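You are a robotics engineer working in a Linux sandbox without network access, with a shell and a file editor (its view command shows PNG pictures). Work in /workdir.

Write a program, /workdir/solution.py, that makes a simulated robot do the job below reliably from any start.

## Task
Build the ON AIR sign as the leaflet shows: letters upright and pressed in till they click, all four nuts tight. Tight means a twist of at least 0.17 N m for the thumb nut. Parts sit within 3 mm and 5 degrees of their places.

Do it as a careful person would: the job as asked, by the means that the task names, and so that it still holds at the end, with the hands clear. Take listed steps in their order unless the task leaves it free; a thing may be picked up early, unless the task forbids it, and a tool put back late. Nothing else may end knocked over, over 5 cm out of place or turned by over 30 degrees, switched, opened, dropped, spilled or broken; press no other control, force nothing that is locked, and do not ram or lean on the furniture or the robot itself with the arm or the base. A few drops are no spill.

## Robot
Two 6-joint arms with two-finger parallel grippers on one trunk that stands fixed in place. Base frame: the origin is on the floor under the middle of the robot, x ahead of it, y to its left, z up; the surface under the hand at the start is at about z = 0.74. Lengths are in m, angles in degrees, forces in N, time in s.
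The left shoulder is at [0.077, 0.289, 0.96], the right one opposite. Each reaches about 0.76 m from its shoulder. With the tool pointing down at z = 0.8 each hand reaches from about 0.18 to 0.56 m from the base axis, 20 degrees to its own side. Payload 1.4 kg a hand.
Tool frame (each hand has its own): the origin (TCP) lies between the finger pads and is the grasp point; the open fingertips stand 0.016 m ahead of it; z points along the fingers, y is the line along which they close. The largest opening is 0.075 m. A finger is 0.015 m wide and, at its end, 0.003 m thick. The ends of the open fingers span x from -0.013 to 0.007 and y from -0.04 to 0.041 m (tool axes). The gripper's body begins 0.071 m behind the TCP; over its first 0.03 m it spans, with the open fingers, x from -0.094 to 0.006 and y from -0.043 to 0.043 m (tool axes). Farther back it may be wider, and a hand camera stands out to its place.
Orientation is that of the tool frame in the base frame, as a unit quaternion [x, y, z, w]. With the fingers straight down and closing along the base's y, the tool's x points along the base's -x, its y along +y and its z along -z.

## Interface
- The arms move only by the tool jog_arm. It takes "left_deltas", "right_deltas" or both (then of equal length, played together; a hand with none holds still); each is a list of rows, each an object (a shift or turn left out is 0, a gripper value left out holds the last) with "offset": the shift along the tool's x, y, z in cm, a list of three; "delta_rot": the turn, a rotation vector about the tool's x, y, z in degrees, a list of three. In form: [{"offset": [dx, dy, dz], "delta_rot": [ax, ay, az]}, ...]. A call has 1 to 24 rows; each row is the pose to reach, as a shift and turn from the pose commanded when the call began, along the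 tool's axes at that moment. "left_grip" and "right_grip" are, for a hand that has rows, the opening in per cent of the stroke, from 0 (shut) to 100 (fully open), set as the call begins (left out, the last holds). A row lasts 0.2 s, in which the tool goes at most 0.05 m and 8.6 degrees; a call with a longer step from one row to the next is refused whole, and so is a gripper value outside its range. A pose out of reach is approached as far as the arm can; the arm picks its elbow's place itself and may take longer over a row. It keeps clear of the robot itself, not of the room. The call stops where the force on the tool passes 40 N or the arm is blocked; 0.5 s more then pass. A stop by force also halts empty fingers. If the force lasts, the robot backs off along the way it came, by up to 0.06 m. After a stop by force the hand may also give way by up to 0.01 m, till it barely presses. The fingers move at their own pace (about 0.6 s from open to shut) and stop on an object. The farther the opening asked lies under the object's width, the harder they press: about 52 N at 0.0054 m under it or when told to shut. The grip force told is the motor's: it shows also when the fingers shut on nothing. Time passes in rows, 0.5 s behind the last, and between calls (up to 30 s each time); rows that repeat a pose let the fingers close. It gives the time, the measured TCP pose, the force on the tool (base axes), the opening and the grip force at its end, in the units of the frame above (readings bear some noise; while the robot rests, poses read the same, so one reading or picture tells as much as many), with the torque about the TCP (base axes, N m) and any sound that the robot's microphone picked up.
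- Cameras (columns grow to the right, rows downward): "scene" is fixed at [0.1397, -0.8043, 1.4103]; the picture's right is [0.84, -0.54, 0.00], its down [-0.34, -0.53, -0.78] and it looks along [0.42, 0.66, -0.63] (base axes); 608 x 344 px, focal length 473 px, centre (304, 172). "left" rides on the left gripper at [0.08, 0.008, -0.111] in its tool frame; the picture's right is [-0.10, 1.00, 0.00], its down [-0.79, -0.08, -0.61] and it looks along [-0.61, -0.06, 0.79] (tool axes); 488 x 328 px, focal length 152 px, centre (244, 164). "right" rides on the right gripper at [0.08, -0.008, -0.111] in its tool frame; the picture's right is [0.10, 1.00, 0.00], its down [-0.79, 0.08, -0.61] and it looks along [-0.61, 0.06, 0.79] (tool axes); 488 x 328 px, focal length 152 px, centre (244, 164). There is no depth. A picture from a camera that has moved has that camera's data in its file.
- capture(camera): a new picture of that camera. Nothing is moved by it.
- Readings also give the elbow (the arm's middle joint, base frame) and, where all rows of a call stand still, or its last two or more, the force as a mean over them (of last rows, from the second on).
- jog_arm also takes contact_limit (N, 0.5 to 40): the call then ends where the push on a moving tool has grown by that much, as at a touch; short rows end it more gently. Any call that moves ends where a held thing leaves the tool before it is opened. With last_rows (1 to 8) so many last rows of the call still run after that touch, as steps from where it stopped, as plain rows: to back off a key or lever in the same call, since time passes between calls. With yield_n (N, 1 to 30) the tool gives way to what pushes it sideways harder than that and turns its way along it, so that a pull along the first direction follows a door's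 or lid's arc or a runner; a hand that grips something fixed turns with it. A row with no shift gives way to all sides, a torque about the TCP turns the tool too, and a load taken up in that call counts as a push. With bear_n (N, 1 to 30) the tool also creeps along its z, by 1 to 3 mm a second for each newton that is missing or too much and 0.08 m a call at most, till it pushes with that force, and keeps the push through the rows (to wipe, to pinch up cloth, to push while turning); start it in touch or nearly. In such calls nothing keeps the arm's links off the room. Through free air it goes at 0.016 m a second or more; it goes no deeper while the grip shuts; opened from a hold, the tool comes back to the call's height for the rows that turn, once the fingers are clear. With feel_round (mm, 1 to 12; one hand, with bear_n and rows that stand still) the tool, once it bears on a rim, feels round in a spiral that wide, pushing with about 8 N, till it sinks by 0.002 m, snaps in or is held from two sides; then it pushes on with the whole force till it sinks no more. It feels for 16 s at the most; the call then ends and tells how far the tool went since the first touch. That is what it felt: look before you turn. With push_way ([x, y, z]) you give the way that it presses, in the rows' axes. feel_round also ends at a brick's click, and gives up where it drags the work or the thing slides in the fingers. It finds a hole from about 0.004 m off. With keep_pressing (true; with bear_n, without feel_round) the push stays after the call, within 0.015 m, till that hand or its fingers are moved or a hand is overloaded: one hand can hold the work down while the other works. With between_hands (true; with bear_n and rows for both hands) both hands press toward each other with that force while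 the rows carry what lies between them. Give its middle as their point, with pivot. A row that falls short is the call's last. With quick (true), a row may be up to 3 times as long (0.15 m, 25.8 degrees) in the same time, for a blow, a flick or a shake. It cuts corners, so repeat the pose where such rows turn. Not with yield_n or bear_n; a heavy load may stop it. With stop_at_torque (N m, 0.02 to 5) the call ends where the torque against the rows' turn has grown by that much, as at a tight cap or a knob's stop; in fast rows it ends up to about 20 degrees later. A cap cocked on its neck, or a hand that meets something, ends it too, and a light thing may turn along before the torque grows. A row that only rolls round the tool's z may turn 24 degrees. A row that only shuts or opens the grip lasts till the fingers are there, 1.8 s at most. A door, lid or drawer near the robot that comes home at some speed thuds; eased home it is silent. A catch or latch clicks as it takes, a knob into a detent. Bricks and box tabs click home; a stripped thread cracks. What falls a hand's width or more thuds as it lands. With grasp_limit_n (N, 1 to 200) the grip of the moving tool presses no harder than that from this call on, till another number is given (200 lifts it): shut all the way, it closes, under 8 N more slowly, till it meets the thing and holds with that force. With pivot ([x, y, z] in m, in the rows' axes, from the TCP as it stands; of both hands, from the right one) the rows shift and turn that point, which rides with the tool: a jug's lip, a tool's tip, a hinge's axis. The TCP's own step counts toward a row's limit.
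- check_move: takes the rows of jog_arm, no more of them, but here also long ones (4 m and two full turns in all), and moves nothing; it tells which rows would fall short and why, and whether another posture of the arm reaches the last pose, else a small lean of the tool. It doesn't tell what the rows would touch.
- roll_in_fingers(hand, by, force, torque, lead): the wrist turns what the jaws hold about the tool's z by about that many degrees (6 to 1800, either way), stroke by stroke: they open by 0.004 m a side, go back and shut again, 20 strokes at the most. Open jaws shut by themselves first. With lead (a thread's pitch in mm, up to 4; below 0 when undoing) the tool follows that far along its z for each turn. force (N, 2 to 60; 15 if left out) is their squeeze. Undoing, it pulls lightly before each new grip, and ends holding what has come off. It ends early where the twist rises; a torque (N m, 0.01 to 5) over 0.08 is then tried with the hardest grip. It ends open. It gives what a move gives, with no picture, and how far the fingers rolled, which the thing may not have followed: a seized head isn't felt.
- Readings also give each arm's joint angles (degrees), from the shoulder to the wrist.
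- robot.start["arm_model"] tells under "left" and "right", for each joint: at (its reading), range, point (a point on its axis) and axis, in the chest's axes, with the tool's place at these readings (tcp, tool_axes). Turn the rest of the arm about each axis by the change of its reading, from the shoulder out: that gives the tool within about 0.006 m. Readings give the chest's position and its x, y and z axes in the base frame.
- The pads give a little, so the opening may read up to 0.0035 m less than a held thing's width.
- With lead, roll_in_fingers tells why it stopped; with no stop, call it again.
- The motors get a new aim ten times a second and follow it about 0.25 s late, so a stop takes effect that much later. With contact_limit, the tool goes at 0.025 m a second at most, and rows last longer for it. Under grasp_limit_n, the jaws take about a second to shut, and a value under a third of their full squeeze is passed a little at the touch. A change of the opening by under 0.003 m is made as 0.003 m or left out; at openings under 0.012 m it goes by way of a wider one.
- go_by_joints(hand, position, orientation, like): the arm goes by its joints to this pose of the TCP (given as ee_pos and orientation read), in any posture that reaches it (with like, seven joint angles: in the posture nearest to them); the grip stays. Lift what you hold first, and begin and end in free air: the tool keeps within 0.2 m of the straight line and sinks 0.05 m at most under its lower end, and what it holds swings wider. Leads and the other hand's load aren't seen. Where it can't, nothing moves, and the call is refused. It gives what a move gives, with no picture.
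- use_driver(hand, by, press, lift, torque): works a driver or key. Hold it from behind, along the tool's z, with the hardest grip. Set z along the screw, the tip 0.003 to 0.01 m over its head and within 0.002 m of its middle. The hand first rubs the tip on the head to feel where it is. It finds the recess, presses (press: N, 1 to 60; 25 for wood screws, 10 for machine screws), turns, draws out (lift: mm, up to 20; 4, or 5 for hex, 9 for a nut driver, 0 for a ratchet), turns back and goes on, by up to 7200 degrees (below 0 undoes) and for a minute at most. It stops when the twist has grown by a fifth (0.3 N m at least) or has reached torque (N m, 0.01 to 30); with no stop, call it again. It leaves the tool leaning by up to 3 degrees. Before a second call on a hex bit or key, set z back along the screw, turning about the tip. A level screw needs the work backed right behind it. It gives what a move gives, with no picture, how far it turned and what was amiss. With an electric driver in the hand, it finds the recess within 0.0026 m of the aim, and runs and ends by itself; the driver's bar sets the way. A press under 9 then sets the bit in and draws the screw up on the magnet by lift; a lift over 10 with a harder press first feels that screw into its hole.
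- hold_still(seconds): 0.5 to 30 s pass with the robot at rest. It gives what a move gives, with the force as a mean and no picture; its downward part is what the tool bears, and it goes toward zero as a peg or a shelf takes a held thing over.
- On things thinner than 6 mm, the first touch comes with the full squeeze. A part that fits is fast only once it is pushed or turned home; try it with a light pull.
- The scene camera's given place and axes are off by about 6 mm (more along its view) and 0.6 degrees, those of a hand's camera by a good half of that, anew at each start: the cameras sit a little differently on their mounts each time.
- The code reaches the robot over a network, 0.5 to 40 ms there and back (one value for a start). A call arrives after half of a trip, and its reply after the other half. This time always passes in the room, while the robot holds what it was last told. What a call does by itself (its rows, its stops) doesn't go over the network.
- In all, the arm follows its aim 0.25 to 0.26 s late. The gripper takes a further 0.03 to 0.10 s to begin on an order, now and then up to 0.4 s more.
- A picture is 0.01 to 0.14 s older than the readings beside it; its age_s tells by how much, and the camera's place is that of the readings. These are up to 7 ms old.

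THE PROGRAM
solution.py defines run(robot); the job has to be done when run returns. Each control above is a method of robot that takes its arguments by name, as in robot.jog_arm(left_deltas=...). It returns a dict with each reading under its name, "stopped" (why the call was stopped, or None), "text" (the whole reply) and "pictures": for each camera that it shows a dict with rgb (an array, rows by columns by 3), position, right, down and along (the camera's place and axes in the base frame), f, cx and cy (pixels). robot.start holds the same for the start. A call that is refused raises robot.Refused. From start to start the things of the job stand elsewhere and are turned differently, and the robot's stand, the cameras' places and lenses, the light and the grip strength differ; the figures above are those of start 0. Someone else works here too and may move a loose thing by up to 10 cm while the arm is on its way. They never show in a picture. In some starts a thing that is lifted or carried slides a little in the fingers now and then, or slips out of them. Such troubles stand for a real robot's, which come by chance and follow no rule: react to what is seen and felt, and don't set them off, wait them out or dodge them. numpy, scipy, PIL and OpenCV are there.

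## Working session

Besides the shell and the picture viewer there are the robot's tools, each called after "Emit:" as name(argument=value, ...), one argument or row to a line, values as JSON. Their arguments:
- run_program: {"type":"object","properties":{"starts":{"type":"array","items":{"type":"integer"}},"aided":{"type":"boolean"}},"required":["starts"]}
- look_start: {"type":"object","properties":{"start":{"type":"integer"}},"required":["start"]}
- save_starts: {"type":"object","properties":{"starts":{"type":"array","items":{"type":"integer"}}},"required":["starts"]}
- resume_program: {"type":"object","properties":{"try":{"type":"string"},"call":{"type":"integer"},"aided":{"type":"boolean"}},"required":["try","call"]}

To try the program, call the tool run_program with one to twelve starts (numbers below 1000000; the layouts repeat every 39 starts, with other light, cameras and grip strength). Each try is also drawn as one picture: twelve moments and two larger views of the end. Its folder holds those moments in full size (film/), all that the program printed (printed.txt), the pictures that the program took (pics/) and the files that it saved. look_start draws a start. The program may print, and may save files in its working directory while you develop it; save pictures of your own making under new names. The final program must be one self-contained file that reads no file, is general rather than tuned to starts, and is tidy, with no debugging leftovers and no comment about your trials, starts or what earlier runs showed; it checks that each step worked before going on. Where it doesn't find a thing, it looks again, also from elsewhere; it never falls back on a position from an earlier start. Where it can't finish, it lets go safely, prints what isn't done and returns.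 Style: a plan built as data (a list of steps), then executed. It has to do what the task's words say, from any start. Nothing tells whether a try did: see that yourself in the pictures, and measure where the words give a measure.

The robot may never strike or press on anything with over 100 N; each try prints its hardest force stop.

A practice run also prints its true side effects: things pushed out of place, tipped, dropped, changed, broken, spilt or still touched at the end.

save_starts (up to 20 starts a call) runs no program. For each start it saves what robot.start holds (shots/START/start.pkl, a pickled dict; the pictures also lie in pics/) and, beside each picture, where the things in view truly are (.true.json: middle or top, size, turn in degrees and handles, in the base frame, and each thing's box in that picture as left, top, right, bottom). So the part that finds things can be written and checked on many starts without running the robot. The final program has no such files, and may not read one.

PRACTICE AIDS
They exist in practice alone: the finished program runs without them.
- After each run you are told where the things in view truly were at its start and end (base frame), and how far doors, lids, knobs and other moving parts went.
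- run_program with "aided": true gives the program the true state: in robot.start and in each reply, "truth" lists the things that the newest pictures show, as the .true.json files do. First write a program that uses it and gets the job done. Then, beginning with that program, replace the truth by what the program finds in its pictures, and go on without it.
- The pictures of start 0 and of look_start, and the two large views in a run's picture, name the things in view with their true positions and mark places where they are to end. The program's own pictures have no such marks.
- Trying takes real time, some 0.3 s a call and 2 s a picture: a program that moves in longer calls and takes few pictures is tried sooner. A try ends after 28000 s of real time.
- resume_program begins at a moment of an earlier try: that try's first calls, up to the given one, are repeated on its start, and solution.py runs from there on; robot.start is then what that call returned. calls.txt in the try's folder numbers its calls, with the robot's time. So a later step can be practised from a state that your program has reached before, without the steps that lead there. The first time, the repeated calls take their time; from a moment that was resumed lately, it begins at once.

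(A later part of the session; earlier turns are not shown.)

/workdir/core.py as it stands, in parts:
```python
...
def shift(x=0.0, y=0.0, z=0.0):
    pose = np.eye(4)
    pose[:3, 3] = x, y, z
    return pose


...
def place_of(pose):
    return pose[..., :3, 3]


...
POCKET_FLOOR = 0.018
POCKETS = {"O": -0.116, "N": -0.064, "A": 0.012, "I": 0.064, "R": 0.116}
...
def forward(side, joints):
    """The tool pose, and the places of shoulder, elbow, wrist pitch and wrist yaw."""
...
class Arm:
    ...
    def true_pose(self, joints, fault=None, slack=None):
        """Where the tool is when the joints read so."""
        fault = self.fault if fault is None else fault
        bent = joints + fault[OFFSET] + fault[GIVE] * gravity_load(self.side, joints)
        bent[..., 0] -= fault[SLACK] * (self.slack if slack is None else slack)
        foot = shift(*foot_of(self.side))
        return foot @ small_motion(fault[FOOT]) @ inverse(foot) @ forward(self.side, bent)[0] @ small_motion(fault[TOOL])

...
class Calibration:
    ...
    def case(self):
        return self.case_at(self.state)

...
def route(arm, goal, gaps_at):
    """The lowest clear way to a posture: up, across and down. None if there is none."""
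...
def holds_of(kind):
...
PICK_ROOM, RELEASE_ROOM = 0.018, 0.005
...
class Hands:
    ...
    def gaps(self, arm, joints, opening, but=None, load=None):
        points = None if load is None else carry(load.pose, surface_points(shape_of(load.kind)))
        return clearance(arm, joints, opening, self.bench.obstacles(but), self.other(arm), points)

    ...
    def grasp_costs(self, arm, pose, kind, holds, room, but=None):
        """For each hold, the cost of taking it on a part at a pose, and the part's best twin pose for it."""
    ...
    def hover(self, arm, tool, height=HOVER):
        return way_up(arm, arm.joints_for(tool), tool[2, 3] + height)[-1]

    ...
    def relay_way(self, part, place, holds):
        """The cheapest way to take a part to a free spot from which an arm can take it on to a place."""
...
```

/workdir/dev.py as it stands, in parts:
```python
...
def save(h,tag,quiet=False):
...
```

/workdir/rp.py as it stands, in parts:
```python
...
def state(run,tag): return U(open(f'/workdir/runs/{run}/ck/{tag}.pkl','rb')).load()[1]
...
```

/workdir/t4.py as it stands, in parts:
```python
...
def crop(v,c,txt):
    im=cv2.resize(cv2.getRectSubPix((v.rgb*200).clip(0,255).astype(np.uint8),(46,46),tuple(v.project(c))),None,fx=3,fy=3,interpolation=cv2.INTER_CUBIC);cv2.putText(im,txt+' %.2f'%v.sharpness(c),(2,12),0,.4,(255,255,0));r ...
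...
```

```bash
cd /workdir && cat src/d_bench.py src/e_route.py
```

```text
# ---------------------------------------------------------------------------------------------
# What is known of the table, kept up to date from the pictures
# ---------------------------------------------------------------------------------------------

def shape_of(kind):
    """The corners of a box round a part."""
    if kind in RINGS:
        ring = RINGS[kind]
        return box_corners((-ring.radius, -ring.radius, 0), (ring.radius, ring.radius, ring.height))
    return COVER if kind == "cover" else TILE * (1, 1, 1.35)


BACKDROP = box_corners((0, -1, 0), (0.3, 1, 0.5))


@dataclass(eq=False)
class Part:
    """A loose part on the table, the sharpness of the view that told its pose, and how often it was seen."""
    kind: str
    pose: np.ndarray
    sharpness: float
    sightings: int = 1


class Bench:
    def __init__(self, arms):
        self.calibration = Calibration(arms)
        self.case = None
        self.stand = None
        self.cover_in_stand = True
        self.loose = []
        self.fitted = []
        self.bare = None
        self.depth = 0.0

    @property
    def letters(self):
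        return [kind for kind, _ in self.fitted if kind in POCKETS]

    def fixtures(self):
        """Case, studs, fitted parts and stand, each as a pose and the corners of a box."""
        stud = box_corners((-STUD_RADIUS, -STUD_RADIUS, 0), (STUD_RADIUS, STUD_RADIUS, STUD_TOP))
        things = [(self.case, CASE)] + [(self.case @ shift(*xy), stud) for xy in STUDS]
        things += [(self.case @ seat, shape_of(kind)) for kind, seat in self.fitted]
        return things + [(self.stand, STAND)] * (self.stand is not None)

    def obstacles(self, but=None):
        things = self.fixtures() + [(part.pose, shape_of(part.kind)) for part in self.loose if part is not but]
        if self.cover_in_stand and self.stand is not None and but != "cover":
            things.append((self.stand @ COVER_IN_STAND, COVER))
        return things + [(shift(self.depth + 0.04, 0, TABLE) @ turn(Y, 30), BACKDROP)]

    def see_case(self, arm, view, hiding=()):
        """Fits the case where a view shows enough of it, and returns its pose as that view has it."""
        covered = any(kind == "cover" for kind, _ in self.fitted)
        others = list(hiding) + [carry(self.case @ seat, shape_of(kind)) for kind, seat in self.fitted if kind in RINGS]
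        doubt = self.calibration.doubt(arm, view) * 4 + spread((0.002, 0.002, 3e-4), (0.05, 0.05, 0.5))
        reaches = (12, 8, 5, 3, 2, 1.5) if doubt[:3, :3].trace() > 0.008 ** 2 else (5, 3, 2, 1.5)
        fit = fit_case(view, self.calibration.case, doubt, self.letters, others, reaches)
        if fit.seen.sum() < 24 or view.sharpness(place_of(fit.pose)) < 0.15:
            return None
        if min(fit.share(), fit.share(slice(1, None)) if fit.seen[1:].sum() >= 12 else 1) < (0.5 if covered else 0.65):
            fit = find_case(view, 0.1, self.letters) if fit.seen[1:].sum() > 24 else None
            if fit is None:
                return None
        if flat_gap(fit.pose, self.calibration.case) > 0.001 + 2 * np.sqrt(doubt[:2, :2].trace()):
            self.calibration.loosen_case(0.05, 20, fit.pose)
        pose = self.calibration.update(arm, view, fit)
        self.case = self.calibration.case
        return pose

    def see_parts(self, view, hiding=()):
        """Notes the loose parts in a view, and forgets those that it plainly does not show."""
        shapes = list(hiding) + [carry(*thing) for thing in self.fixtures()]
        clear = view.hiding(shapes)
        found = find_tiles(view, [letter for letter in POCKETS if letter not in self.letters], clear)
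        tiles = found + [(part.kind, part.pose) for part in self.loose if part.kind in POCKETS and
                         part.kind not in dict(found)]
        clear_of_tiles = view.hiding(shapes + [carry(pose, TILE) for _, pose in tiles])
        found += [ring for kind in RINGS for ring in find_rings(view, kind, clear_of_tiles)]
        unseen = list(self.loose)
        for kind, pose in found:
            sharpness = view.sharpness(place_of(pose))
            twins = [part for part in unseen if part.kind == kind and flat_gap(part.pose, pose) < 0.016]
            if not twins:
                self.loose.append(Part(kind, pose, sharpness))
                continue
            part = min(twins, key=lambda twin: flat_gap(twin.pose, pose))
            unseen.remove(part)
            part.sightings += 1
            if sharpness > 0.7 * part.sharpness or sharpness > 0.5:
                part.pose, part.sharpness = pose, sharpness
        veiled = shapes + [carry(self.stand @ COVER_IN_STAND, COVER)] * self.cover_in_stand if self.stand is not None else shapes
        clear = view.hiding(veiled)
        for part in unseen:
            plain = view.sees(view.project(carry(part.pose, shape_of(part.kind))), clear, 8).all()
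            if plain and view.sharpness(place_of(part.pose)) > min(0.4, max(0.27, part.sharpness)):
                part.sightings = min(part.sightings - 1, 1) if view.sharpness(place_of(part.pose)) < 0.6 else 0
        self.loose = [part for part in self.loose if part.sightings > 0]
        self.depth = max([self.depth] + [part.pose[0, 3] for part in self.loose])

    def see_stand(self, views):
        """Fits the cover in its stand, after a search if it is not where it was."""
        for search in (False, True):
            pose = find_stand(views) if search else self.stand
            if pose is None:
                continue
            covariance, agreed, seen = spread((0.012, 3e-4, 0.006), (0.2, 2, 0.1)), 0, 0
            for view in views:
                hiding = [carry(self.case, CASE), carry(pose, STAND)]
                fit = fit_cover(view, pose @ COVER_IN_STAND, covariance + spread(3e-4, 0.05), hiding, (5, 3, 2, 1.5))
                if fit.agreed.sum() >= 15 and fit.share() > 0.4:
                    stand = fit.pose @ inverse(COVER_IN_STAND)
                    pose = shift(*place_of(fit.pose)[:2], TABLE) @ turn(Z, yaw_of(stand))
                    covariance = inverse(inverse(covariance) + 0.1 * fit.information)
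                    agreed += fit.agreed.sum()
            if agreed >= 25:
                self.stand, self.depth = pose, max(self.depth, carry(pose, COVER)[:, 0].max())
                return True
        return False

    def see_table(self, views):
        """Maps where these views show bare table."""
        plans = [Plan(view, TABLE, 0.005) for view in views]
        bare = np.zeros(plans[0].seen.shape, bool)
        for plan in plans:
            rgb = plan.draw(plan.view.rgb)
            bare |= plan.seen & (rgb.min(axis=2) > 0.62) & (np.ptp(rgb, axis=2) < 0.1)
        room = ndimage.distance_transform_edt(np.pad(bare, 1))[1:-1, 1:-1] * plans[0].cell
        self.bare = plans[0].low + 4 * plans[0].cell * np.argwhere(room[::4, ::4] > 0.04)


# ---------------------------------------------------------------------------------------------
# Keeping the arms clear of things, and choosing how to hold a part
# ---------------------------------------------------------------------------------------------

def finger_balls():
    """Balls (x, y, z, radius) over a finger, with y counted outward from its gripping face."""
    balls = []
    for z, thickness in ((16, 3), (9, 3.6), (1, 5), (-8, 7.5), (-18, 10), (-30, 15), (-44, 21), (-58, 25)):
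        back = -4.5 - 0.9 * (16 - z)
        for x in np.linspace(back, 6, min(int((6 - back) / 9) + 2, 6)):
            balls += [(x, y, z, 1.5 + 0.05 * (16 - z)) for y in (0, 3 + (thickness - 3) * ((x - back) / (6 - back)) ** 0.5)]
    return np.array(balls) / 1000


FINGER_BALLS = finger_balls()
HAND_BALLS = np.array([(x, y, z, 12) for x in (-88, -66, -44, -22, 0) for y in (-36, -12, 12, 36) for z in (-76, -94)] +
                      [(-44, 0, z, 36) for z in (-115, -140, -166)] +
                      [(10, 0, -125, 16), (35, 0, -122, 16), (58, 0, -120, 16), (85, 0, -117, 27)]) / 1000
FINGER_FACE = FINGER_BALLS[FINGER_BALLS[:, 1] == 0, :3]
FINGER_SKIM = 0.003
SLAB = (shift(), box_corners((-0.2, -0.45, 0.80), (0.165, 0.45, 0.86)))


def arm_balls(arm, joints, opening):
    """Balls over the fingers, the hand and the links at each of several postures, as centres and radii."""
    tool = arm.true_pose(joints)
    ideal, links = forward(arm.side, joints)
    shoulder, elbow, pitch, yaw = np.moveaxis(carry(tool @ inverse(ideal), links), 1, 0)
    motor = np.cross(pitch - yaw, turn(Z, -arm.side * joints[:, 0])[:, :3, 1])
    hand = np.vstack([np.c_[on_finger(FINGER_BALLS[:, :3], sign, opening), FINGER_BALLS[:, 3]] for sign in (-1, 1)] + [HAND_BALLS])
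    limbs = [yaw - 0.55 * motor] + [pitch + share * (elbow - pitch) for share in (0, 0.2, 0.4, 0.6, 0.8, 1)]
    centres = np.concatenate([carry(tool, hand[:, :3]), np.stack(limbs, axis=1)], axis=1)
    return centres, np.r_[hand[:, 3], np.full(len(limbs), 0.04)], np.linspace(shoulder, elbow, 6, axis=1)


def clearance(arm, joints, opening, obstacles, other, load=None):
    """The least gap at each posture between the arm (with the points of its load, in the tool frame) and
    the table, the obstacles and the rest of the robot. Gaps over 0.02 m are not told apart."""
    centres, radii, upper_arm = arm_balls(arm, joints, opening)
    hand, bulky = radii < 0.04, radii > 0.015
    neighbour, sizes, _ = arm_balls(other, other.joints[None], other.opening)
    neighbour, sizes = neighbour[0, sizes > 0.01], sizes[sizes > 0.01]
    gaps = np.minimum((norm(centres[:, bulky, None] - neighbour) - radii[bulky, None] - sizes).min(axis=(1, 2)) - 0.01,
                      (norm(centres[:, bulky & hand, None] - upper_arm[:, None]).min(axis=2) - radii[bulky & hand]).min(axis=1) - 0.05)
    centres[:, radii < 0.01, 2] += FINGER_SKIM
    if load is not None:
        centres, radii = np.concatenate([centres, carry(arm.true_pose(joints), load)], axis=1), np.r_[radii, np.zeros(len(load))]
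    lowest = centres[..., 2] - radii
    gaps = np.minimum(gaps, lowest.min(axis=1) - TABLE).clip(max=0.02)
    for pose, corners in obstacles + [SLAB]:
        low, high = carry(pose, corners).min(axis=0) - 0.02, carry(pose, corners).max(axis=0) + 0.02
        rows, columns = np.nonzero((lowest < high[2]) & (centres[..., 0] + radii > low[0]) & (centres[..., 0] - radii < high[0]))
        local = carry(inverse(pose), centres[rows, columns])
        outside = np.maximum(corners[0] - local, local - corners[-1])
        np.minimum.at(gaps, rows, norm(outside.clip(0)) + outside.max(axis=1).clip(max=0) - radii[columns])
    return gaps


def surface_points(corners, spacing=0.012):
    """Points over a box."""
    axes = [np.linspace(a, b, int((b - a) / spacing) + 2) for a, b in zip(corners[0], corners[-1])]
    return np.array(list(itertools.product(*axes)))


def way_up(arm, joints, level):
    """The postures from one straight up to a level, drawn in toward the arm's foot as far as its reach demands."""
    tool = arm.true_pose(joints)
    inward = (foot_of(arm.side) - place_of(tool))[:2]
    if tool[2, 3] < level:
        for pull in np.arange(0, 0.2, 0.01):
            path = arm.line(shift(*(pull * inward / norm(inward)), level - tool[2, 3]) @ tool, tool)
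            if (strain(path[-1]) < np.inf) and joint_room(path).min() > 0:
                return np.vstack([joints, path])
    return joints[None]


def route(arm, goal, gaps_at):
    """The lowest clear way to a posture: up, across and down. None if there is none."""
    best, best_margin = None, -0.008
    for level in TABLE + np.array([0.045, 0.065, 0.085, 0.11, 0.135, 0.16, 0.19, 0.22]):
        up, down = way_up(arm, arm.joints, level), way_up(arm, goal, level)[::-1]
        across = np.linspace(up[-1], down[0], 2 + int(np.abs(down[0] - up[-1]).max() / 1.5))
        path = np.vstack([up, across, down])
        places = place_of(forward(arm.side, path)[0])
        gaps, gone = gaps_at(path), np.r_[0, np.cumsum(norm(np.diff(places, axis=0)))]
        wanted = np.minimum(gaps[0] + 0.2 * (gone - 0.04).clip(0), gaps[-1] + 0.2 * (gone[-1] - gone - 0.04).clip(0))
        margin = (gaps - (wanted - 0.002).clip(max=0.016)).min()
        if margin > best_margin + 0.001:
            best, best_margin = np.vstack([up[2::2], up[-1], down[0], down[::-2][::-1]]), margin
        if margin >= 0:
            break
    return best


@dataclass(frozen=True, eq=False)
class Hold:
    """A way to hold a part: the tool's pose in the part's frame, the part's width between the fingers,
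    the tool's pitch, and the height of the fingertips above the part's foot."""
    pose: np.ndarray
    width: float
    pitch: float
    lift: float


def holds_of(kind):
    lift = {"sleeve": 0.006, "nut": 0.0035}.get(kind, 0.0075)
    sides = [(0, 2 * RINGS[kind].radius)] if kind in RINGS else [(0, 0.052), (180, 0.052), (90, 0.042), (270, 0.042)]
    holds = []
    for (yaw, width), pitch in itertools.product(sides, (0, -5, 5, -10, 10, -17, 17, -25, 25, -33, 33, -40, 40, -47, 47)):
        pose = turn(Z, yaw) @ turn(Y, -pitch) @ DOWN @ shift(z=-0.011)
        holds.append(Hold(shift(z=lift - carry(pose, FINGER_FACE)[:, 2].min()) @ pose, width, pitch, lift))
    return holds


def twins_of(kind):
    """The turns that leave a part looking the same."""
    return turn(Z, np.arange(0, 360, 15 if kind in RINGS else 180 if kind in SAME_UPSIDE_DOWN else 360))


def strain(joints):
    """How awkward postures are; infinite where they cannot be taken."""
    room = joint_room(joints)
    cost = np.clip(10 - room, 0, 10) * 0.3 + np.clip(45 - joints[..., 2], 0, 30) * 0.1 + np.abs(joints[..., 5]) / 200
    return np.where(room > 2, cost, np.inf)
```

```bash
cd /workdir && cat src/f_hands.py src/g_steps.py dev.py x3.py build.py rp.py pic.py lay.py
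```

```text
# ---------------------------------------------------------------------------------------------
# Looking round, travelling, picking up and putting down
# ---------------------------------------------------------------------------------------------

# Where the left tool goes to look round, as x, y, z, yaw and outward tilt. The first is its place of rest.
LOOKOUTS = [(0.28, 0.42, 0.93, 0, 0), (0.46, 0.44, 0.92, 30, 10), (0.58, 0.32, 0.92, -10, 30),
            (0.52, 0.10, 0.93, -20, 20), (0.40, 0.10, 0.92, -90, 0), (0.36, 0.08, 0.93, 0, 5)]
PICK_ROOM, RELEASE_ROOM = 0.018, 0.005
HOVER = 0.04
GRIP_FORCE, TOUCH_FORCE = 35, 2.2
GIVE_PER_NEWTON = 0.00011
NUDGES = (0, 0, 0, 0.001, -0.001, 0.001, -0.001, 0.002, -0.002, 0.003, -0.003)


def lookout(arm, x, y, z, yaw, tilt):
    return arm.joints_for(shift(x, arm.side * y, z) @ turn(Z, arm.side * yaw) @ turn(Y, -tilt) @ DOWN)


@dataclass(eq=False)
class Load:
    """A part in the fingers, and its pose in the tool frame."""
    kind: str
    pose: np.ndarray
    width: float


class Hands:
    def __init__(self, robot):
        self.robot = robot
        self.arms = [Arm(robot, name) for name in SIDES]
        self.bench = Bench(self.arms)
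        self.active = None

    def other(self, arm):
        return self.arms[1 - self.arms.index(arm)]

    def survey(self):
        """Looks round with both hands, calibrates the arms on the case and finds everything."""
        bench, views = self.bench, {}
        for arm in self.arms:
            arm.follow([lookout(arm, *LOOKOUTS[0])], opening=STROKE)
        for arm in self.arms:
            views[arm] = []
            for place in LOOKOUTS:
                arm.follow([lookout(arm, *place)])
                views[arm].append(arm.picture())
            arm.learn_mount(views[arm])
            fits = [(find_case(arm.aim_view(view), 1), view) for view in views[arm][3:]]
            fit, first = max((pair for pair in fits if pair[0]), key=lambda pair: pair[0].agreed.sum())
            if bench.case is None:
                bench.calibration.loosen_case(0, 0, fit.pose)
            bench.calibration.update(arm, first, fit)
            bench.case = bench.calibration.case
            for view in views[arm][::-1]:
                if view is not first:
                    bench.see_case(arm, arm.aim_view(view))
            case = bench.case @ turn(Z, 180 * (bench.case[1, 0] * arm.side < 0))
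            for reach, yaw, tilt in ((0.04, -60, 10), (0.12, 50, 10), (0.08, 0, 5)):
                x, y, _ = carry(case, (reach, 0, 0))
                for back in np.arange(0, 0.2, 0.02):
                    joints = lookout(arm, x + 0.02 - back, y * arm.side, 0.885, yaw, tilt + 100 * back)
                    if strain(joints) < 3:
                        arm.follow([joints])
                        views[arm].append(arm.picture())
                        bench.see_case(arm, views[arm][-1])
                        break
            arm.follow([lookout(arm, *LOOKOUTS[0])])
        views = [arm.aim_view(view) for arm in self.arms for view in views[arm]]
        bench.see_stand(views)
        bench.see_table(views)
        for view in views:
            bench.see_parts(view)

    def gaps(self, arm, joints, opening, but=None, load=None):
        points = None if load is None else carry(load.pose, surface_points(shape_of(load.kind)))
        return clearance(arm, joints, opening, self.bench.obstacles(but), self.other(arm), points)

    def travel(self, arm, goal, opening=None, but=None):
        """Takes an arm to a posture by a clear way, once the other one is at rest."""
        if self.active not in (None, arm):
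            self.rest()
        self.active = arm
        path = route(arm, goal, lambda joints: self.gaps(arm, joints, arm.opening, but, arm.load))
        if path is None:
            raise Setback("no clear way")
        if not arm.follow(path):
            raise Setback("the arm was stopped on its way")
        if opening is not None:
            arm.grip(opening)

    def rest(self):
        if self.active is not None:
            self.travel(self.active, lookout(self.active, *LOOKOUTS[0]))
            self.active = None

    def grasp_costs(self, arm, pose, kind, holds, room, but=None):
        """For each hold, the cost of taking it on a part at a pose, and the part's best twin pose for it."""
        twins = pose @ twins_of(kind)
        tools = twins[None] @ np.array([hold.pose for hold in holds])[:, None]
        joints = arm.joints_for(tools)
        costs = strain(joints) + 0.5 * np.minimum(strain(arm.joints_for(shift(z=0.03) @ tools)), 6)
        for width in {hold.width for hold in holds}:
            chosen = np.isfinite(costs) & np.array([hold.width == width for hold in holds])[:, None]
            if chosen.any():
                gaps = self.gaps(arm, joints[chosen], width + room, but)
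                costs[chosen] += np.where(gaps > 0.001, 2000 * (0.005 - gaps).clip(0), np.inf)
        return costs.min(axis=1), twins[costs.argmin(axis=1)]

    def hover(self, arm, tool, height=HOVER):
        return way_up(arm, arm.joints_for(tool), tool[2, 3] + height)[-1]

    def look(self, arm):
        """Takes a picture, measures the held part and the case in it, and returns it with the case's pose."""
        view = arm.picture()
        if arm.load:
            self.gauge(arm, view)
        case = self.bench.see_case(arm, view, self.hiding(arm, view))
        return view, self.bench.case if case is None else case

    @staticmethod
    def hiding(arm, view):
        return [carry(view.tool @ arm.load.pose, shape_of(arm.load.kind))] if arm.load else []

    def gauge(self, arm, view):
        """Measures where the held part sits in the fingers."""
        load = arm.load
        if not load.width - 0.006 < arm.opening < load.width + 0.003:
            raise Setback(f"the {load.kind} is not in the fingers")
        start, closing = view.tool @ load.pose, np.abs(load.pose[1, :3]) > 0.7
        sigma = np.where(closing, 0.0005, (0.002, 0.002, 0.0002))
        if load.kind in RINGS:
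            fit = fit_ring(view, load.kind, start, sigma, view.gripper, -0.001)
        else:
            fit = fit_tile(view, load.kind, start, spread(sigma, np.where(closing, 1, 0.5)), body=False)
        if fit is not None:
            load.pose = inverse(view.tool) @ fit.pose
        return fit

    def touch_down(self, arm, tool):
        """Goes down to a tool pose, and on until something bears the tool."""
        for depth in (0.004, 0.008, 0.012):
            arm.glide(shift(z=-depth) @ tool, rest=2)
            if arm.force[2] > TOUCH_FORCE:
                return
        raise Setback("nothing was felt where the table should be")

    def pick(self, arm, part, hold):
        """Takes a loose part up from the table."""
        for _ in range(3):
            cost, twin = self.grasp_costs(arm, part.pose, part.kind, [hold], PICK_ROOM, part)
            if not np.isfinite(cost[0]):
                raise Setback(f"the {part.kind} cannot be taken so")
            self.travel(arm, self.hover(arm, twin[0] @ hold.pose), hold.width + PICK_ROOM)
            before, sightings = part.pose, part.sightings
            view = self.look(arm)[0]
            self.bench.see_parts(view)
            if part.sightings <= sightings:
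                raise Setback(f"the {part.kind} is not where it was")
            if flat_gap(before, part.pose) < 0.008:
                break
        twins = part.pose @ twins_of(part.kind)
        if part.kind in RINGS:
            twins = frame(twin[0, :3, :3], place_of(part.pose))[None]
        pose = twins[np.argmax(twins[:, :2, 0] @ twin[0, :2, 0])]
        tool = pose @ hold.pose
        arm.follow(way_up(arm, arm.joints_for(tool), tool[2, 3] + HOVER)[::-1])
        self.touch_down(arm, shift(z=-hold.lift) @ tool)
        rise = carry(arm.tool, FINGER_FACE)[:, 2].min() + GIVE_PER_NEWTON * arm.force[2] - TABLE
        if rise > 0.008:
            raise Setback(f"a finger came down on something beside the {part.kind}")
        top = carry(pose, (0, 0, shape_of(part.kind)[-1, 2]))
        sight = top - place_of(view.camera)
        pose = shift(*(sight * rise / sight[2])) @ pose
        tool = pose @ hold.pose
        arm.glide(tool)
        arm.settle(tool, 0.003, 0.0018, 4)
        arm.grip(0, GRIP_FORCE)
        self.bench.loose.remove(part)
        arm.load = Load(part.kind, frame(inverse(hold.pose)[:3, :3], place_of(inverse(arm.tool) @ pose) * (1, 0, 1)), hold.width)
        self.look(arm)

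    def release(self, arm, room=RELEASE_ROOM):
        """Opens the fingers and lifts them clear."""
        arm.grip(arm.load.width + room)
        arm.load = None
        arm.follow(way_up(arm, arm.joints, arm.tool[2, 3] + 0.03))

    def put_down(self, arm, pose):
        """Sets the held part on the table."""
        self.travel(arm, self.hover(arm, pose @ inverse(arm.load.pose), 0.02))
        self.look(arm)
        tool = pose @ inverse(arm.load.pose)
        arm.glide(shift(z=0.004) @ tool)
        self.touch_down(arm, tool)
        lying = arm.tool @ arm.load.pose
        arm.glide(arm.tool)
        part = Part(arm.load.kind, shift(*place_of(lying)[:2], TABLE) @ turn(Z, yaw_of(lying)), 0.0)
        self.bench.loose.append(part)
        self.release(arm, PICK_ROOM)
        return part

    def lower(self, arm, seat, lip):
        """Pecks with the held part until it has gone past the lip above its seat. Returns the seat's pose."""
        self.travel(arm, self.hover(arm, self.bench.case @ shift(z=lip) @ seat @ inverse(arm.load.pose), 0.018))
        misses = 0
        for _ in range(24):
            place = self.look(arm)[1] @ seat
            goal = shift(z=lip) @ place @ inverse(arm.load.pose)
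            goal = shift(*goal[:2, 0] * NUDGES[misses]) @ goal
            for height in (0.011, 0.004):
                arm.glide(shift(z=height) @ goal)
            errors = carry(arm.tool @ arm.load.pose, SMALL_PART) - carry(goal @ arm.load.pose, SMALL_PART)
            if norm(errors[:, :2]).max() < 0.0013:
                arm.glide(shift(z=-0.006) @ goal, rest=2)
                above = (arm.tool - goal)[2, 3] + GIVE_PER_NEWTON * arm.force[2]
                if above < -0.002:
                    return place
                misses += 1
                if misses == len(NUDGES):
                    break
            arm.follow(way_up(arm, arm.joints_for(goal), goal[2, 3] + 0.018)[-1:])
        raise Setback(f"the {arm.load.kind} does not go onto its place")

    def direct_ways(self, part, place, holds):
        """The cheapest way for each arm to take a part to a place, as (cost, arm, hold, the place's twin)."""
        ways = []
        for arm in self.arms:
            costs, twins = self.grasp_costs(arm, place, part.kind, holds, RELEASE_ROOM, part)
            costs = costs + [abs(hold.pitch) / 10 for hold in holds]
            useful = np.flatnonzero(np.isfinite(costs))
            if len(useful):
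                costs = costs[useful] + self.grasp_costs(arm, part.pose, part.kind, [holds[i] for i in useful], PICK_ROOM, part)[0]
                best = useful[costs.argmin()]
                ways.append((costs.min(), arm, holds[best], twins[best]))
        return min(ways, key=lambda way: way[0], default=(np.inf, None, None, None))

    def relay_way(self, part, place, holds):
        """The cheapest way to take a part to a free spot from which an arm can take it on to a place."""
        things = [carry(pose, surface_points(corners, 0.02))[:, :2] for pose, corners in self.bench.obstacles(part)[:-1]]
        spots = self.bench.bare[norm(self.bench.bare[:, None] - np.vstack(things)).min(axis=1) > 0.045]
        giver, taker = (min(self.arms, key=lambda arm: norm((place_of(pose) - foot_of(arm.side))[:2])) for pose in (part.pose, place))
        reaches = np.array([norm(spots - foot_of(arm.side)[:2]) for arm in (giver, taker)])
        effort = (30 * (reaches - 0.43).clip(0) + 30 * (0.25 - reaches).clip(0)).sum(axis=0) + norm(spots - part.pose[:2, 3]) + norm(spots - place[:2, 3])
        ways = []
        for _ in range(6):
            spot = spots[effort.argmin()]
            effort = effort + 100 * (norm(spots - spot) < 0.05)
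            for yaw in (0,) if part.kind in RINGS else range(0, 360, 45):
                pose = shift(*spot, TABLE) @ turn(Z, yaw)
                cost, *way = self.direct_ways(part, pose, holds_of(part.kind))
                if np.isfinite(cost):
                    before, part.pose = part.pose, pose
                    ways.append((cost + min(self.direct_ways(part, place, holds)[0], 50), *way))
                    part.pose = before
            if any(way[0] < 8 for way in ways):
                break
        return min(ways, key=lambda way: way[0], default=(np.inf, None, None, None))

    def fetch(self, kind, seat, holds):
        """Picks a part of a kind up so that it can go onto a seat. Returns the arm and the seat's twin for it."""
        for _ in range(4):
            place = self.bench.case @ seat
            parts = sorted((part for part in self.bench.loose if part.kind == kind), key=lambda part: flat_gap(part.pose, place))
            if not parts:
                raise Setback(f"no {kind} is to be seen")
            (cost, arm, hold, twin), part = min(((self.direct_ways(part, place, holds), part) for part in parts), key=lambda pair: pair[0][0])
            for other in parts if cost > 9 else ():
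                relay_cost, *relay = self.relay_way(other, place, holds)
                if relay_cost + 4 < cost:
                    self.pick(relay[0], other, relay[1])
                    self.put_down(relay[0], relay[2])
                    break
            else:
                if not np.isfinite(cost):
                    raise Setback(f"no {kind} can be reached")
                twin = inverse(self.bench.case) @ twin
                self.pick(arm, part, hold)
                return arm, twin
        raise Setback(f"the {kind} cannot be brought to its place")


# ---------------------------------------------------------------------------------------------
# The steps of the leaflet
# ---------------------------------------------------------------------------------------------

def fit_letter(hands, letter):
    """Sets a tile into its pocket and presses it until it clicks."""
    arm, seat = hands.fetch(letter, shift(POCKETS[letter], 0, POCKET_FLOOR), holds_of(letter))
    place = hands.lower(arm, seat, CASE_TOP - POCKET_FLOOR)
    start, clicked = arm.joints, False
    for force in (10, 15, 20, 25, 30, 35, 40):
        arm.send([start + arm.give_under(np.array([0, 0, -force]), place_of(place))], rest=2)
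        clicked = "snap" in arm.reply["text"] or "click" in arm.reply["text"]
        if clicked or arm.reply["stopped"]:
            break
    arm.send([start])
    hands.release(arm)
    if not clicked:
        raise Setback(f"the {letter} has not clicked")
    hands.bench.fitted.append((letter, seat))


def fit_sleeve(hands, stud):
    """Slides a sleeve down a stud."""
    arm, seat = hands.fetch("sleeve", shift(*STUDS[stud], CASE_TOP), holds_of("sleeve"))
    place = hands.lower(arm, seat, STUD_TOP - CASE_TOP)
    arm.glide(shift(z=place[2, 3] + 0.002 - (arm.tool @ arm.load.pose)[2, 3]) @ arm.tool)
    hands.release(arm)
    hands.bench.fitted.append(("sleeve", seat))
import pickle,time,os,sys,traceback
np.set_printoptions(precision=2,suppress=True,linewidth=220)
LOG=open('log.txt','w');os.makedirs('ck',exist_ok=True)
def say(*a):
    print(*a,file=LOG,flush=True)
class Spy:
    """counts calls, logs replies"""
    def __init__(s,robot): s.r=robot;s.n=0;s.shots=0;s.hands=None;s.start=robot.start;s.Refused=robot.Refused;s.truth=robot.start.get('truth')
    def __getattr__(s,k):
        if k.startswith('__') or k=='r': raise AttributeError(k)
        f=getattr(s.r,k)
        def g(**kw):
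            r=f(**kw);s.n+=1
            if r.get('truth'): s.truth=r['truth']
            t=r['text']
            if k!='capture':
                h=kw.get('hand') or ('left' if 'left_deltas' in kw else 'right')
                o={a:b for a,b in kw.items() if 'deltas' not in a and a not in('hand','push_way')}
                head=' | '.join(l for l in t.split('\n') if not l.startswith(('time_s','left_','right_','chest ','stops so far','left joints allow','right joints allow')))
                say(f'  #{s.n} {r["time_s"]:.1f} {k[:4]} {h[0]} n={len(kw.get(h+"_deltas",[]))}',o or '',1000*np.array(r[h+'_ee_pos']),'F',r.get(h+'_mean force',r[h+'_wrist_force']),'w',r[h+'_gripper_width'],*(['T',r[h+'_ft_torque']] if k!='jog_arm' or 'stop_at_torque' in kw else []),head[:400])
            else:
                s.shots+=1;say(f'  #{s.n} capture {s.shots}')
                if s.hands: s.hands.cam=kw['camera'];s.hands.meta={k:v for k,v in r['pictures'][kw['camera']].items() if k!='rgb'};save(s.hands,s.shots,True)
            return r
        return g
def save(h,tag,quiet=False):
    r=h.robot;h.robot=None
    for a in h.arms: a.robot=None
    class P(pickle.Pickler):
        def persistent_id(s,o): return o.__name__ if isinstance(o,type) and globals().get(o.__name__) is o and o.__module__==Hands.__module__ else None
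    with open(f'ck/{tag}.pkl','wb') as f: P(f).dump((r.n,h))
    if not quiet: say('CHECKPOINT',tag,r.n)
    h.robot=r
    for a in h.arms: a.robot=r
def restore(robot,path):
    import pickle as pk
    class U(pk.Unpickler):
        def persistent_load(s,n): return globals()[n]
    n,h=U(open(path,'rb')).load();robot.n=n;h.robot=robot
    for a in h.arms: a.robot=robot
    robot.hands=h
    return h
def mm(T): 
    s=as_step(T);return np.r_[1000*s[:3],s[3:]]
NAMES=dict(zip('ONAIR',['red','orange','yellow','green','blue']))|{'sleeve':'spacer','nut':'thumb','case':'sign case','cover':'clear cover'}
def true(robot,kind): return [(t['centre'],t['yaw'],t['tilt'],t['foot_top_z']) for t in robot.truth or [] if t['name'].startswith(NAMES[kind])]
def traced(cls,name,show):
    f=getattr(cls,name)
    def g(*a,**k):
        t=time.time();r=f(*a,**k)
        try: say(name.upper(),show(r,*a),'(%.1fs)'%(time.time()-t))
        except Exception as e: say(name,'show failed',repr(e))
        return r
    setattr(cls,name,g)
def _way(r,h,part,*a): return (part.kind,place_of(part.pose)[:2],round(float(r[0]),1))+((r[1].name,r[2].pitch,r[2].width,place_of(r[3])[:2]) if r[1] else ())
traced(Hands,'relay_way',_way)
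def _look(r,h,arm):
    o=[] if r[1] is h.bench.case else ['case',mm(inverse(h.bench.case)@r[1])[[0,1,2,5]]]
    if arm.load:
        T=arm.tool@arm.load.pose;o+=['held',arm.load.kind,1000*place_of(arm.load.pose),'in case',mm(inverse(r[1])@T)[:3],'lean %.1f'%lean_of(T)]
        tr=true(h.robot,arm.load.kind);tc=true(h.robot,'case')
        if tr and tc:
            C=shift(*tc[0][0][:2],TABLE)@turn(Z,yaw_of(r[1]));t=min(tr,key=lambda t:norm(np.array(t[0])-place_of(T)))
            o+=['true',1000*carry(inverse(C),[*t[0][:2],t[3][0]]),t[2]]
    return ' '.join(map(str,o))
traced(Hands,'look',_look)
traced(Hands,'pick',lambda r,h,arm,part,hold:(arm.name,part.kind,hold.pitch,hold.width,mm(hold.pose@arm.load.pose)))
traced(Hands,'touch_down',lambda r,h,arm,tool:'rise %.1f'%(1000*(carry(arm.tool,FINGER_FACE)[:,2].min()+GIVE_PER_NEWTON*arm.force[2]-TABLE)))
traced(Hands,'lower',lambda r,h,arm,seat,lip:mm(inverse(r)@arm.tool@arm.load.pose))
def run(robot):
    robot=Spy(robot);h=restore(robot,'/workdir/runs/021_start4/ck/survey.pkl');b=h.bench
    for L in 'ONAIR': fit_letter(h,L);save(h,L)
    for i in range(4): fit_sleeve(h,i);save(h,f's{i}')
    h.rest();save(h,'end')
import glob,sys
src=''.join(open(f).read() for f in sorted(glob.glob('/workdir/src/*.py')))
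open('/workdir/core.py','w').write(src)
if len(sys.argv)>1:
    open('/workdir/solution.py','w').write(src+(''.join('\n\n'+open(f).read() for f in sys.argv[1:]) if sys.argv[1]!='final' else ''))
"""replay: h,arm,view=look(run,k)"""
import pickle,glob,core,dbg,numpy as np,cv2
from core import *
from PIL import Image
class U(pickle.Unpickler):
    def persistent_load(s,n): return getattr(core,n)
def state(run,tag): return U(open(f'/workdir/runs/{run}/ck/{tag}.pkl','rb')).load()[1]
def look(run,k):
    h=state(run,k);f=[x for x in sorted(glob.glob(f'/workdir/runs/{run}/pics/*.png'),key=lambda x:int(x.split('/')[-1].split('_')[0])) if '/000_' not in x][k-1]
    arm=h.arms[h.cam=='right'];p=dict(h.meta,rgb=np.array(Image.open(f).convert('RGB')))
    return h,arm,View(p,arm.tool@arm.mount,arm.tool,arm.opening,arm.joints,arm.slack)
def mm(T):
    s=as_step(T);return np.r_[1000*s[:3],s[3:]]
"""pic.py run k1 k2 ... -> v/a.png"""
import sys,glob,mont
run=sys.argv[1];fs=[x for x in sorted(glob.glob(f'/workdir/runs/{run}/pics/*.png'),key=lambda x:int(x.split('/')[-1].split('_')[0])) if '/000_' not in x]
ks=[int(k) for k in sys.argv[2:] if ',' not in k];crop=[tuple(map(int,k.split(','))) for k in sys.argv[2:] if ',' in k]
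mont.mont([fs[k-1 if k>0 else k] for k in ks],'/workdir/v/a.png',2 if len(ks)<=4 else 3,(1.3 if len(ks)<=4 else 1) if not crop else 440/(crop[0][2]-crop[0][0]),crop[0] if crop else None)
import json,numpy as np
def layout(s):
    T={}
    for c in ['scene','left','right']:
        for t in json.load(open(f'/workdir/shots/{s}/pics/000_{c}.true.json'))['things']:
            T[(t['name'],tuple(t['centre']))]=t
    by={}
    for (n,c),t in T.items(): by.setdefault(n,[]).append(t)
    return by
if __name__=='__main__':
  B={'L':np.array([.06,.3]),'R':np.array([.06,-.3])}
  def rr(p): return np.linalg.norm(np.array(p[:2])-B['L']),np.linalg.norm(np.array(p[:2])-B['R'])
  f=lambda p:'%2.0f/%2.0f'%tuple(100*x for x in rr(p))
  m=lambda p:'%2.0f%s'%(100*min(rr(p)),'LR'[int(np.argmin(rr(p)))])
  for s in range(39):
    by=layout(s);c=by['sign case'][0];a=np.radians(c['yaw']);u=np.array([np.cos(a),np.sin(a)]);v=np.array([-u[1],u[0]]);C=np.array(c['centre'][:2])
    print('%2d'%s,'%4.0f'%c['yaw'],'pock',' '.join(f(C+u*x) for x in[-.117,-.067,.017,.067,.117]),'| stud',' '.join(m(C+u*x+v*y) for x in[-.163,.163] for y in[-.038,.038]),'| tile',' '.join(m(by[k+' letter tile'][0]['centre']) for k in['red','orange','yellow','green','blue']),'| slv',' '.join(m(t['centre']) for t in by['spacer sleeve']),'| nut',' '.join(m(t['centre']) for t in by['thumb nut']),'| cov',f(by['clear cover'][0]['centre']))
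```

```bash
cd /workdir && ls runs/026_start4 runs/026_start4/film runs/026_start4/pics | head -80; tail -30 runs/026_start4/log.txt | cut -c1-330; cat mont.py
```

```text
runs/026_start4:
calls.txt
ck
film
film.png
log.txt
pics
printed.txt
solution.py

runs/026_start4/film:
00_0s.png
01_13s.png
02_28s.png
03_41s.png
04_55s.png
05_67s.png
06_82s.png
07_92s.png
08_104s.png
09_117s.png
10_130s.png
11_137s.png

runs/026_start4/pics:
053_left.json
053_left.png
062_left.json
062_left.png
065_left.json
065_left.png
070_left.json
070_left.png
075_left.json
075_left.png
090_left.json
090_left.png
096_left.json
096_left.png
098_left.json
098_left.png
103_left.json
103_left.png
107_left.json
107_left.png
112_left.json
112_left.png
116_left.json
116_left.png
LOOK case [0.03 0.32 0.37 0.06] held N [-3.41 -0.01 24.44] in case [-65.05   0.53  39.53] lean 0.7 true [-66.01  -0.12  37.  ] 1 (0.4s)
  #86 112.3 jog_ l n=3  [372.5 101.  799.5] F [0.3, 0.1, 0.8] w 0.051 
  #87 113.4 jog_ l n=3  [367.1 105.5 789.8] F [0.2, 0.6, -0.3] w 0.051 
  #88 114.5 jog_ l n=3  [370.9 105.5 804.4] F [-0.7, 0.3, -1.0] w 0.051 
  #89 capture 10
LOOK case [-0.13  0.39  0.32  0.06] held N [-3.51 -0.02 24.41] in case [-64.89   0.55  39.6 ] lean 0.1 true [-64.99   0.86  37.  ] 1 (0.5s)
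  #90 115.7 jog_ l n=3  [370.5 103.2 798.5] F [-1.0, -0.3, 0.1] w 0.051 
  #91 116.8 jog_ l n=3  [368.5 103.4 789.4] F [-0.6, 2.0, -0.2] w 0.051 
  #92 118.0 jog_ l n=3  [370.5 105.6 805.3] F [0.1, 0.2, -1.8] w 0.051 
  #93 capture 11
LOOK case [-0.19  0.13  0.48 -0.02] held N [-3.6  -0.04 24.39] in case [-64.32  -0.05  40.31] lean 0.1 true [-65.01  -0.24  38.  ] 1 (0.5s)
  #94 119.1 jog_ l n=3  [371.6 103.1 798.6] F [0.2, -0.9, 0.2] w 0.051 
  #95 120.2 jog_ l n=3  [368.7 106.7 789.4] F [-1.1, 1.4, 0.3] w 0.051 
  #96 121.3 jog_ l n=3  [371.4 103.5 805.9] F [0.4, -0.4, -0.5] w 0.051 
  #97 capture 12
LOOK case [ 0.72 -0.6   0.38 -0.15] held N [-3.65 -0.07 24.38] in case [-63.98   1.84  40.97] lean 0.3 true [-63.99   1.61  38.  ] 2 (0.4s)
  #98 122.5 jog_ l n=3  [370.1 103.1 798. ] F [0.0, -0.7, 0.9] w 0.051 
  #99 123.6 jog_ l n=3  [369.1 103.4 791.3] F [0.1, 0.2, -1.0] w 0.051 
  #100 124.9 jog_ l n=4  [369.8 101.9 783.2] F [-1.28, 0.89, 2.9] w 0.051 
LOWER [0.54 0.85 0.24 0.3  0.18 0.04] (18.8s)
  #101 126.0 jog_ l n=3  [369.  100.7 781.4] F [0.41, -0.37, 10.33] w 0.051 
  #102 127.1 jog_ l n=3  [368.7 100.3 780.8] F [0.72, -0.04, 15.08] w 0.051 
  #103 128.2 jog_ l n=3  [368.7 100.6 780.1] F [-0.59, 0.65, 18.1] w 0.051 
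  #104 129.3 jog_ l n=3  [368.4 100.8 778.4] F [-0.44, 0.99, 22.43] w 0.051 heard: snap
  #105 130.4 jog_ l n=3  [369.5 103.  782. ] F [-0.9, 1.3, -0.5] w 0.051 
  #106 131.3 jog_ l n=1 {'grasp_limit_n': 200, 'left_grip': 76.0} [369.2 103.  782.1] F [-0.44, 0.37, -0.09] w 0.057 
  #107 132.8 jog_ l n=5  [369.4 104.4 811.3] F [-0.5, -0.1, -0.5] w 0.057 
CHECKPOINT N 107
RELAY_WAY ('A', array([0.59, 0.13]), 7.1, 'left', -5, 0.052, array([0.26, 0.06])) (0.4s)
  #108 137.4 jog_ l n=18  [574.5 129.6 817.2] F [1.5, 0.0, -0.3] w 0.057 stopped in row 18 (left hand): the force on the tool passed its limit at 40 N (the readings are from after the stop); the commanded pose is now the measured one
import sys
from PIL import Image, ImageDraw
def mont(files,out,cols=2,scale=2,crop=None):
    ims=[]
    for f in files:
        im=Image.open(f).convert('RGB')
        if crop: im=im.crop(crop)
        im=im.resize((int(im.width*scale),int(im.height*scale)),Image.BICUBIC); ImageDraw.Draw(im).text((4,4),f.split('/')[-1],fill='yellow'); ims.append(im)
    w=max(i.width for i in ims);h=max(i.height for i in ims)
    W=Image.new('RGB',(w*cols,h*((len(ims)+cols-1)//cols)))
    for i,im in enumerate(ims): W.paste(im,((i%cols)*w,(i//cols)*h))
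    W.save(out)
if __name__=='__main__':
    crop=tuple(map(int,sys.argv[4].split(','))) if sys.argv[4]!='-' else None
    mont(sys.argv[5:],sys.argv[1],int(sys.argv[2]),float(sys.argv[3]),crop)
```

```bash
cd /workdir && python3 mont.py v/a.png 2 1.2 - runs/026_start4/film/10_130s.png runs/026_start4/film/11_137s.png && python3 -c "
from PIL import Image
print(Image.open('runs/026_start4/film.png').size)"
```

```text
(1280, 1000)
```

View /workdir/runs/026_start4/film.png

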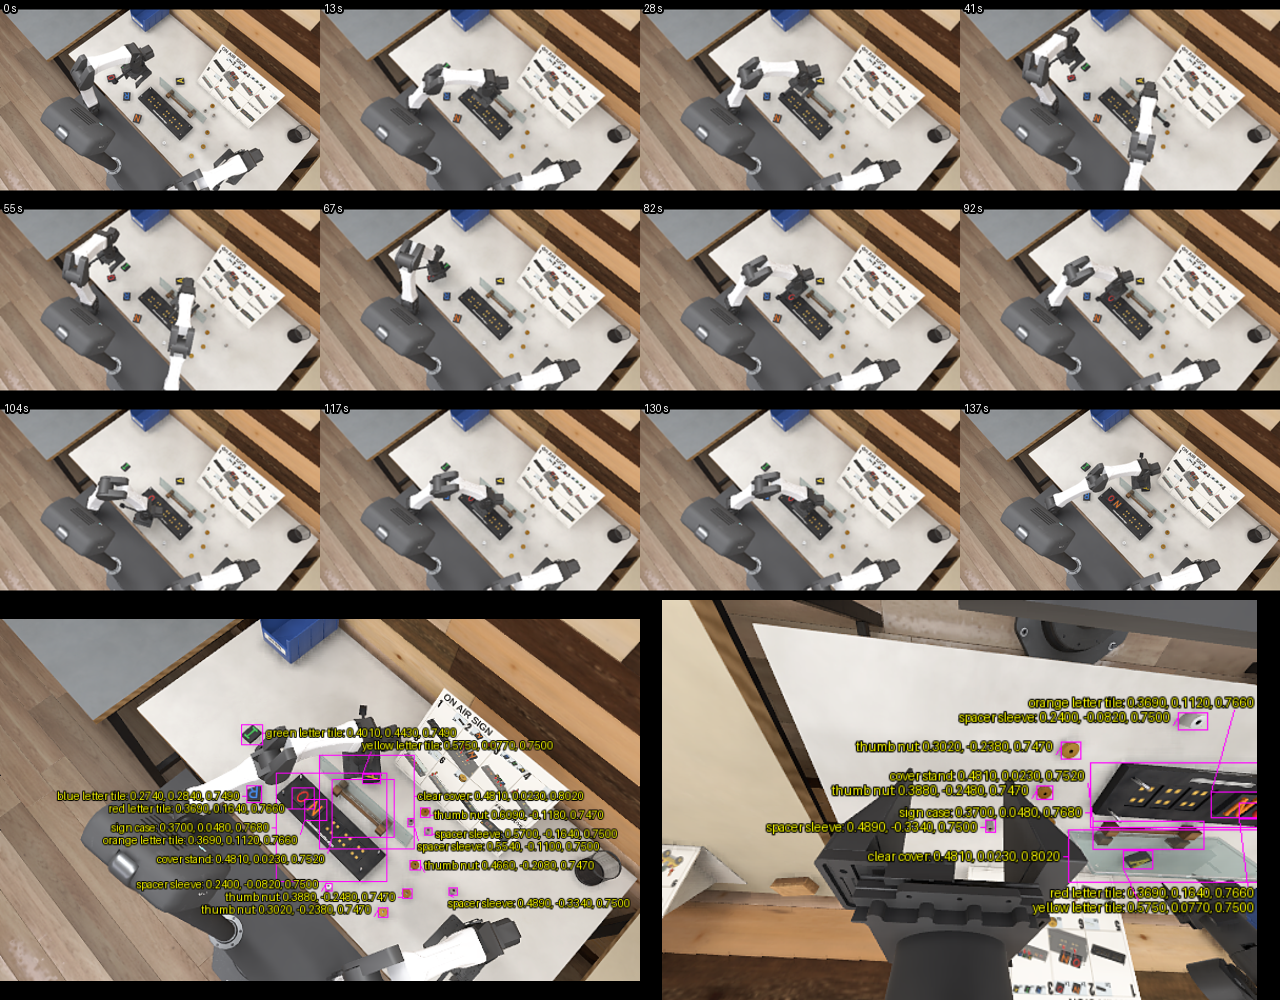

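```bash
cd /workdir && python3 -c "
from PIL import Image
im=Image.open('runs/026_start4/film/11_137s.png');print(im.size)
im.crop((230,50,480,260)).resize((1000,840),Image.LANCZOS).save('v/a.png')"; tail -3 runs/026_start4/calls.txt | cut -c1-1500; cat runs/026_start4/printed.txt | tail -20
cat > q1.py <<'E'
from rp import *
np.set_printoptions(precision=1,suppress=True,linewidth=200)
h=state('026_start4','N');arm=h.arms[0];b=h.bench
part=[p for p in b.loose if p.kind=='A'][0]
place=b.case@shift(POCKETS['A'],0,POCKET_FLOOR)
cost,a,hold,tw=h.relay_way(part,place,holds_of('A'))
c,twin=h.grasp_costs(arm,part.pose,'A',[hold],PICK_ROOM,part)
goal=h.hover(arm,twin[0]@hold.pose)
print(goal,1000*place_of(arm.true_pose(goal)))
path=route(arm,goal,lambda j:h.gaps(arm,j,arm.opening))
for j in path: print(j,1000*place_of(arm.true_pose(j)),1000*place_of(forward(1,j)[0]),1000*h.gaps(arm,j[None],arm.opening))
E
python3 build.py; python3 q1.py
```

```text
(640, 400)
106 131.3 s jog_arm
107 132.8 s jog_arm
108 137.4 s jog_arm
  File "solution.py", line 1558, in run
    for L in 'ONAIR': fit_letter(h,L);save(h,L)
                      ~~~~~~~~~~^^^^^
  File "solution.py", line 1461, in fit_letter
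    arm, seat = hands.fetch(letter, shift(POCKETS[letter], 0, POCKET_FLOOR), holds_of(letter))
                ~~~~~~~~~~~^^^^^^^^^^^^^^^^^^^^^^^^^^^^^^^^^^^^^^^^^^^^^^^^^^^^^^^^^^^^^^^^^^^
  File "solution.py", line 1443, in fetch
    self.pick(relay[0], other, relay[1])
    ~~~~~~~~~^^^^^^^^^^^^^^^^^^^^^^^^^^^
  File "solution.py", line 1534, in g
    t=time.time();r=f(*a,**k)
                    ~^^^^^^^^
  File "solution.py", line 1326, in pick
    self.travel(arm, self.hover(arm, twin[0] @ hold.pose), hold.width + PICK_ROOM)
    ~~~~~~~~~~~^^^^^^^^^^^^^^^^^^^^^^^^^^^^^^^^^^^^^^^^^^^^^^^^^^^^^^^^^^^^^^^^^^^
  File "solution.py", line 1260, in travel
    raise Setback("the arm was stopped on its way")
<run_path>.Setback: the arm was stopped on its way
[  23.9   69.5   36.9   71.    94.6 -108.6] [581.3 136.2 803.8]
[ 39.7  36.7  91.4  56.2  94.6 -51.7] [371.9 111.3 833.5] [369.4 104.8 833.5] [20.]
[ 39.7  34.8  89.1  60.3  94.6 -51.7] [371.9 111.3 855.7] [369.5 105.1 855.6] [20.]
[ 39.7  33.2  86.4  64.7  94.6 -51.8] [371.9 111.3 877.8] [369.5 105.5 877.8] [20.]
[ 39.6  32.   83.2  69.1  94.6 -51.8] [371.9 111.3 900. ] [369.6 105.9 899.9] [20.]
[ 39.6  32.   83.2  69.1  94.6 -51.8] [371.9 111.3 900. ] [369.6 105.9 899.9] [20.]
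[  24.1   61.4   30.8   85.2   94.6 -108.4] [562.3 142.2 900. ] [560.5 136.4 901.5] [20.]
[  24.1   61.6   32.8   82.9   94.6 -108.5] [564.4 141.6 889.3] [562.6 135.6 890.8] [20.]
[  24.    62.7   35.6   79.    94.6 -108.5] [568.6 140.2 867.9] [566.9 134.1 869.5] [20.]
[  24.    64.4   37.1   75.8   94.6 -108.5] [572.9 138.9 846.5] [571.2 132.5 848.2] [20.]
[  24.    66.7   37.5   73.1   94.6 -108.6] [577.1 137.6 825.2] [575.5 131.  826.8] [20.]
[  23.9   69.5   36.9   71.    94.6 -108.6] [581.3 136.2 803.8] [579.7 129.4 805.5] [5.7]
```

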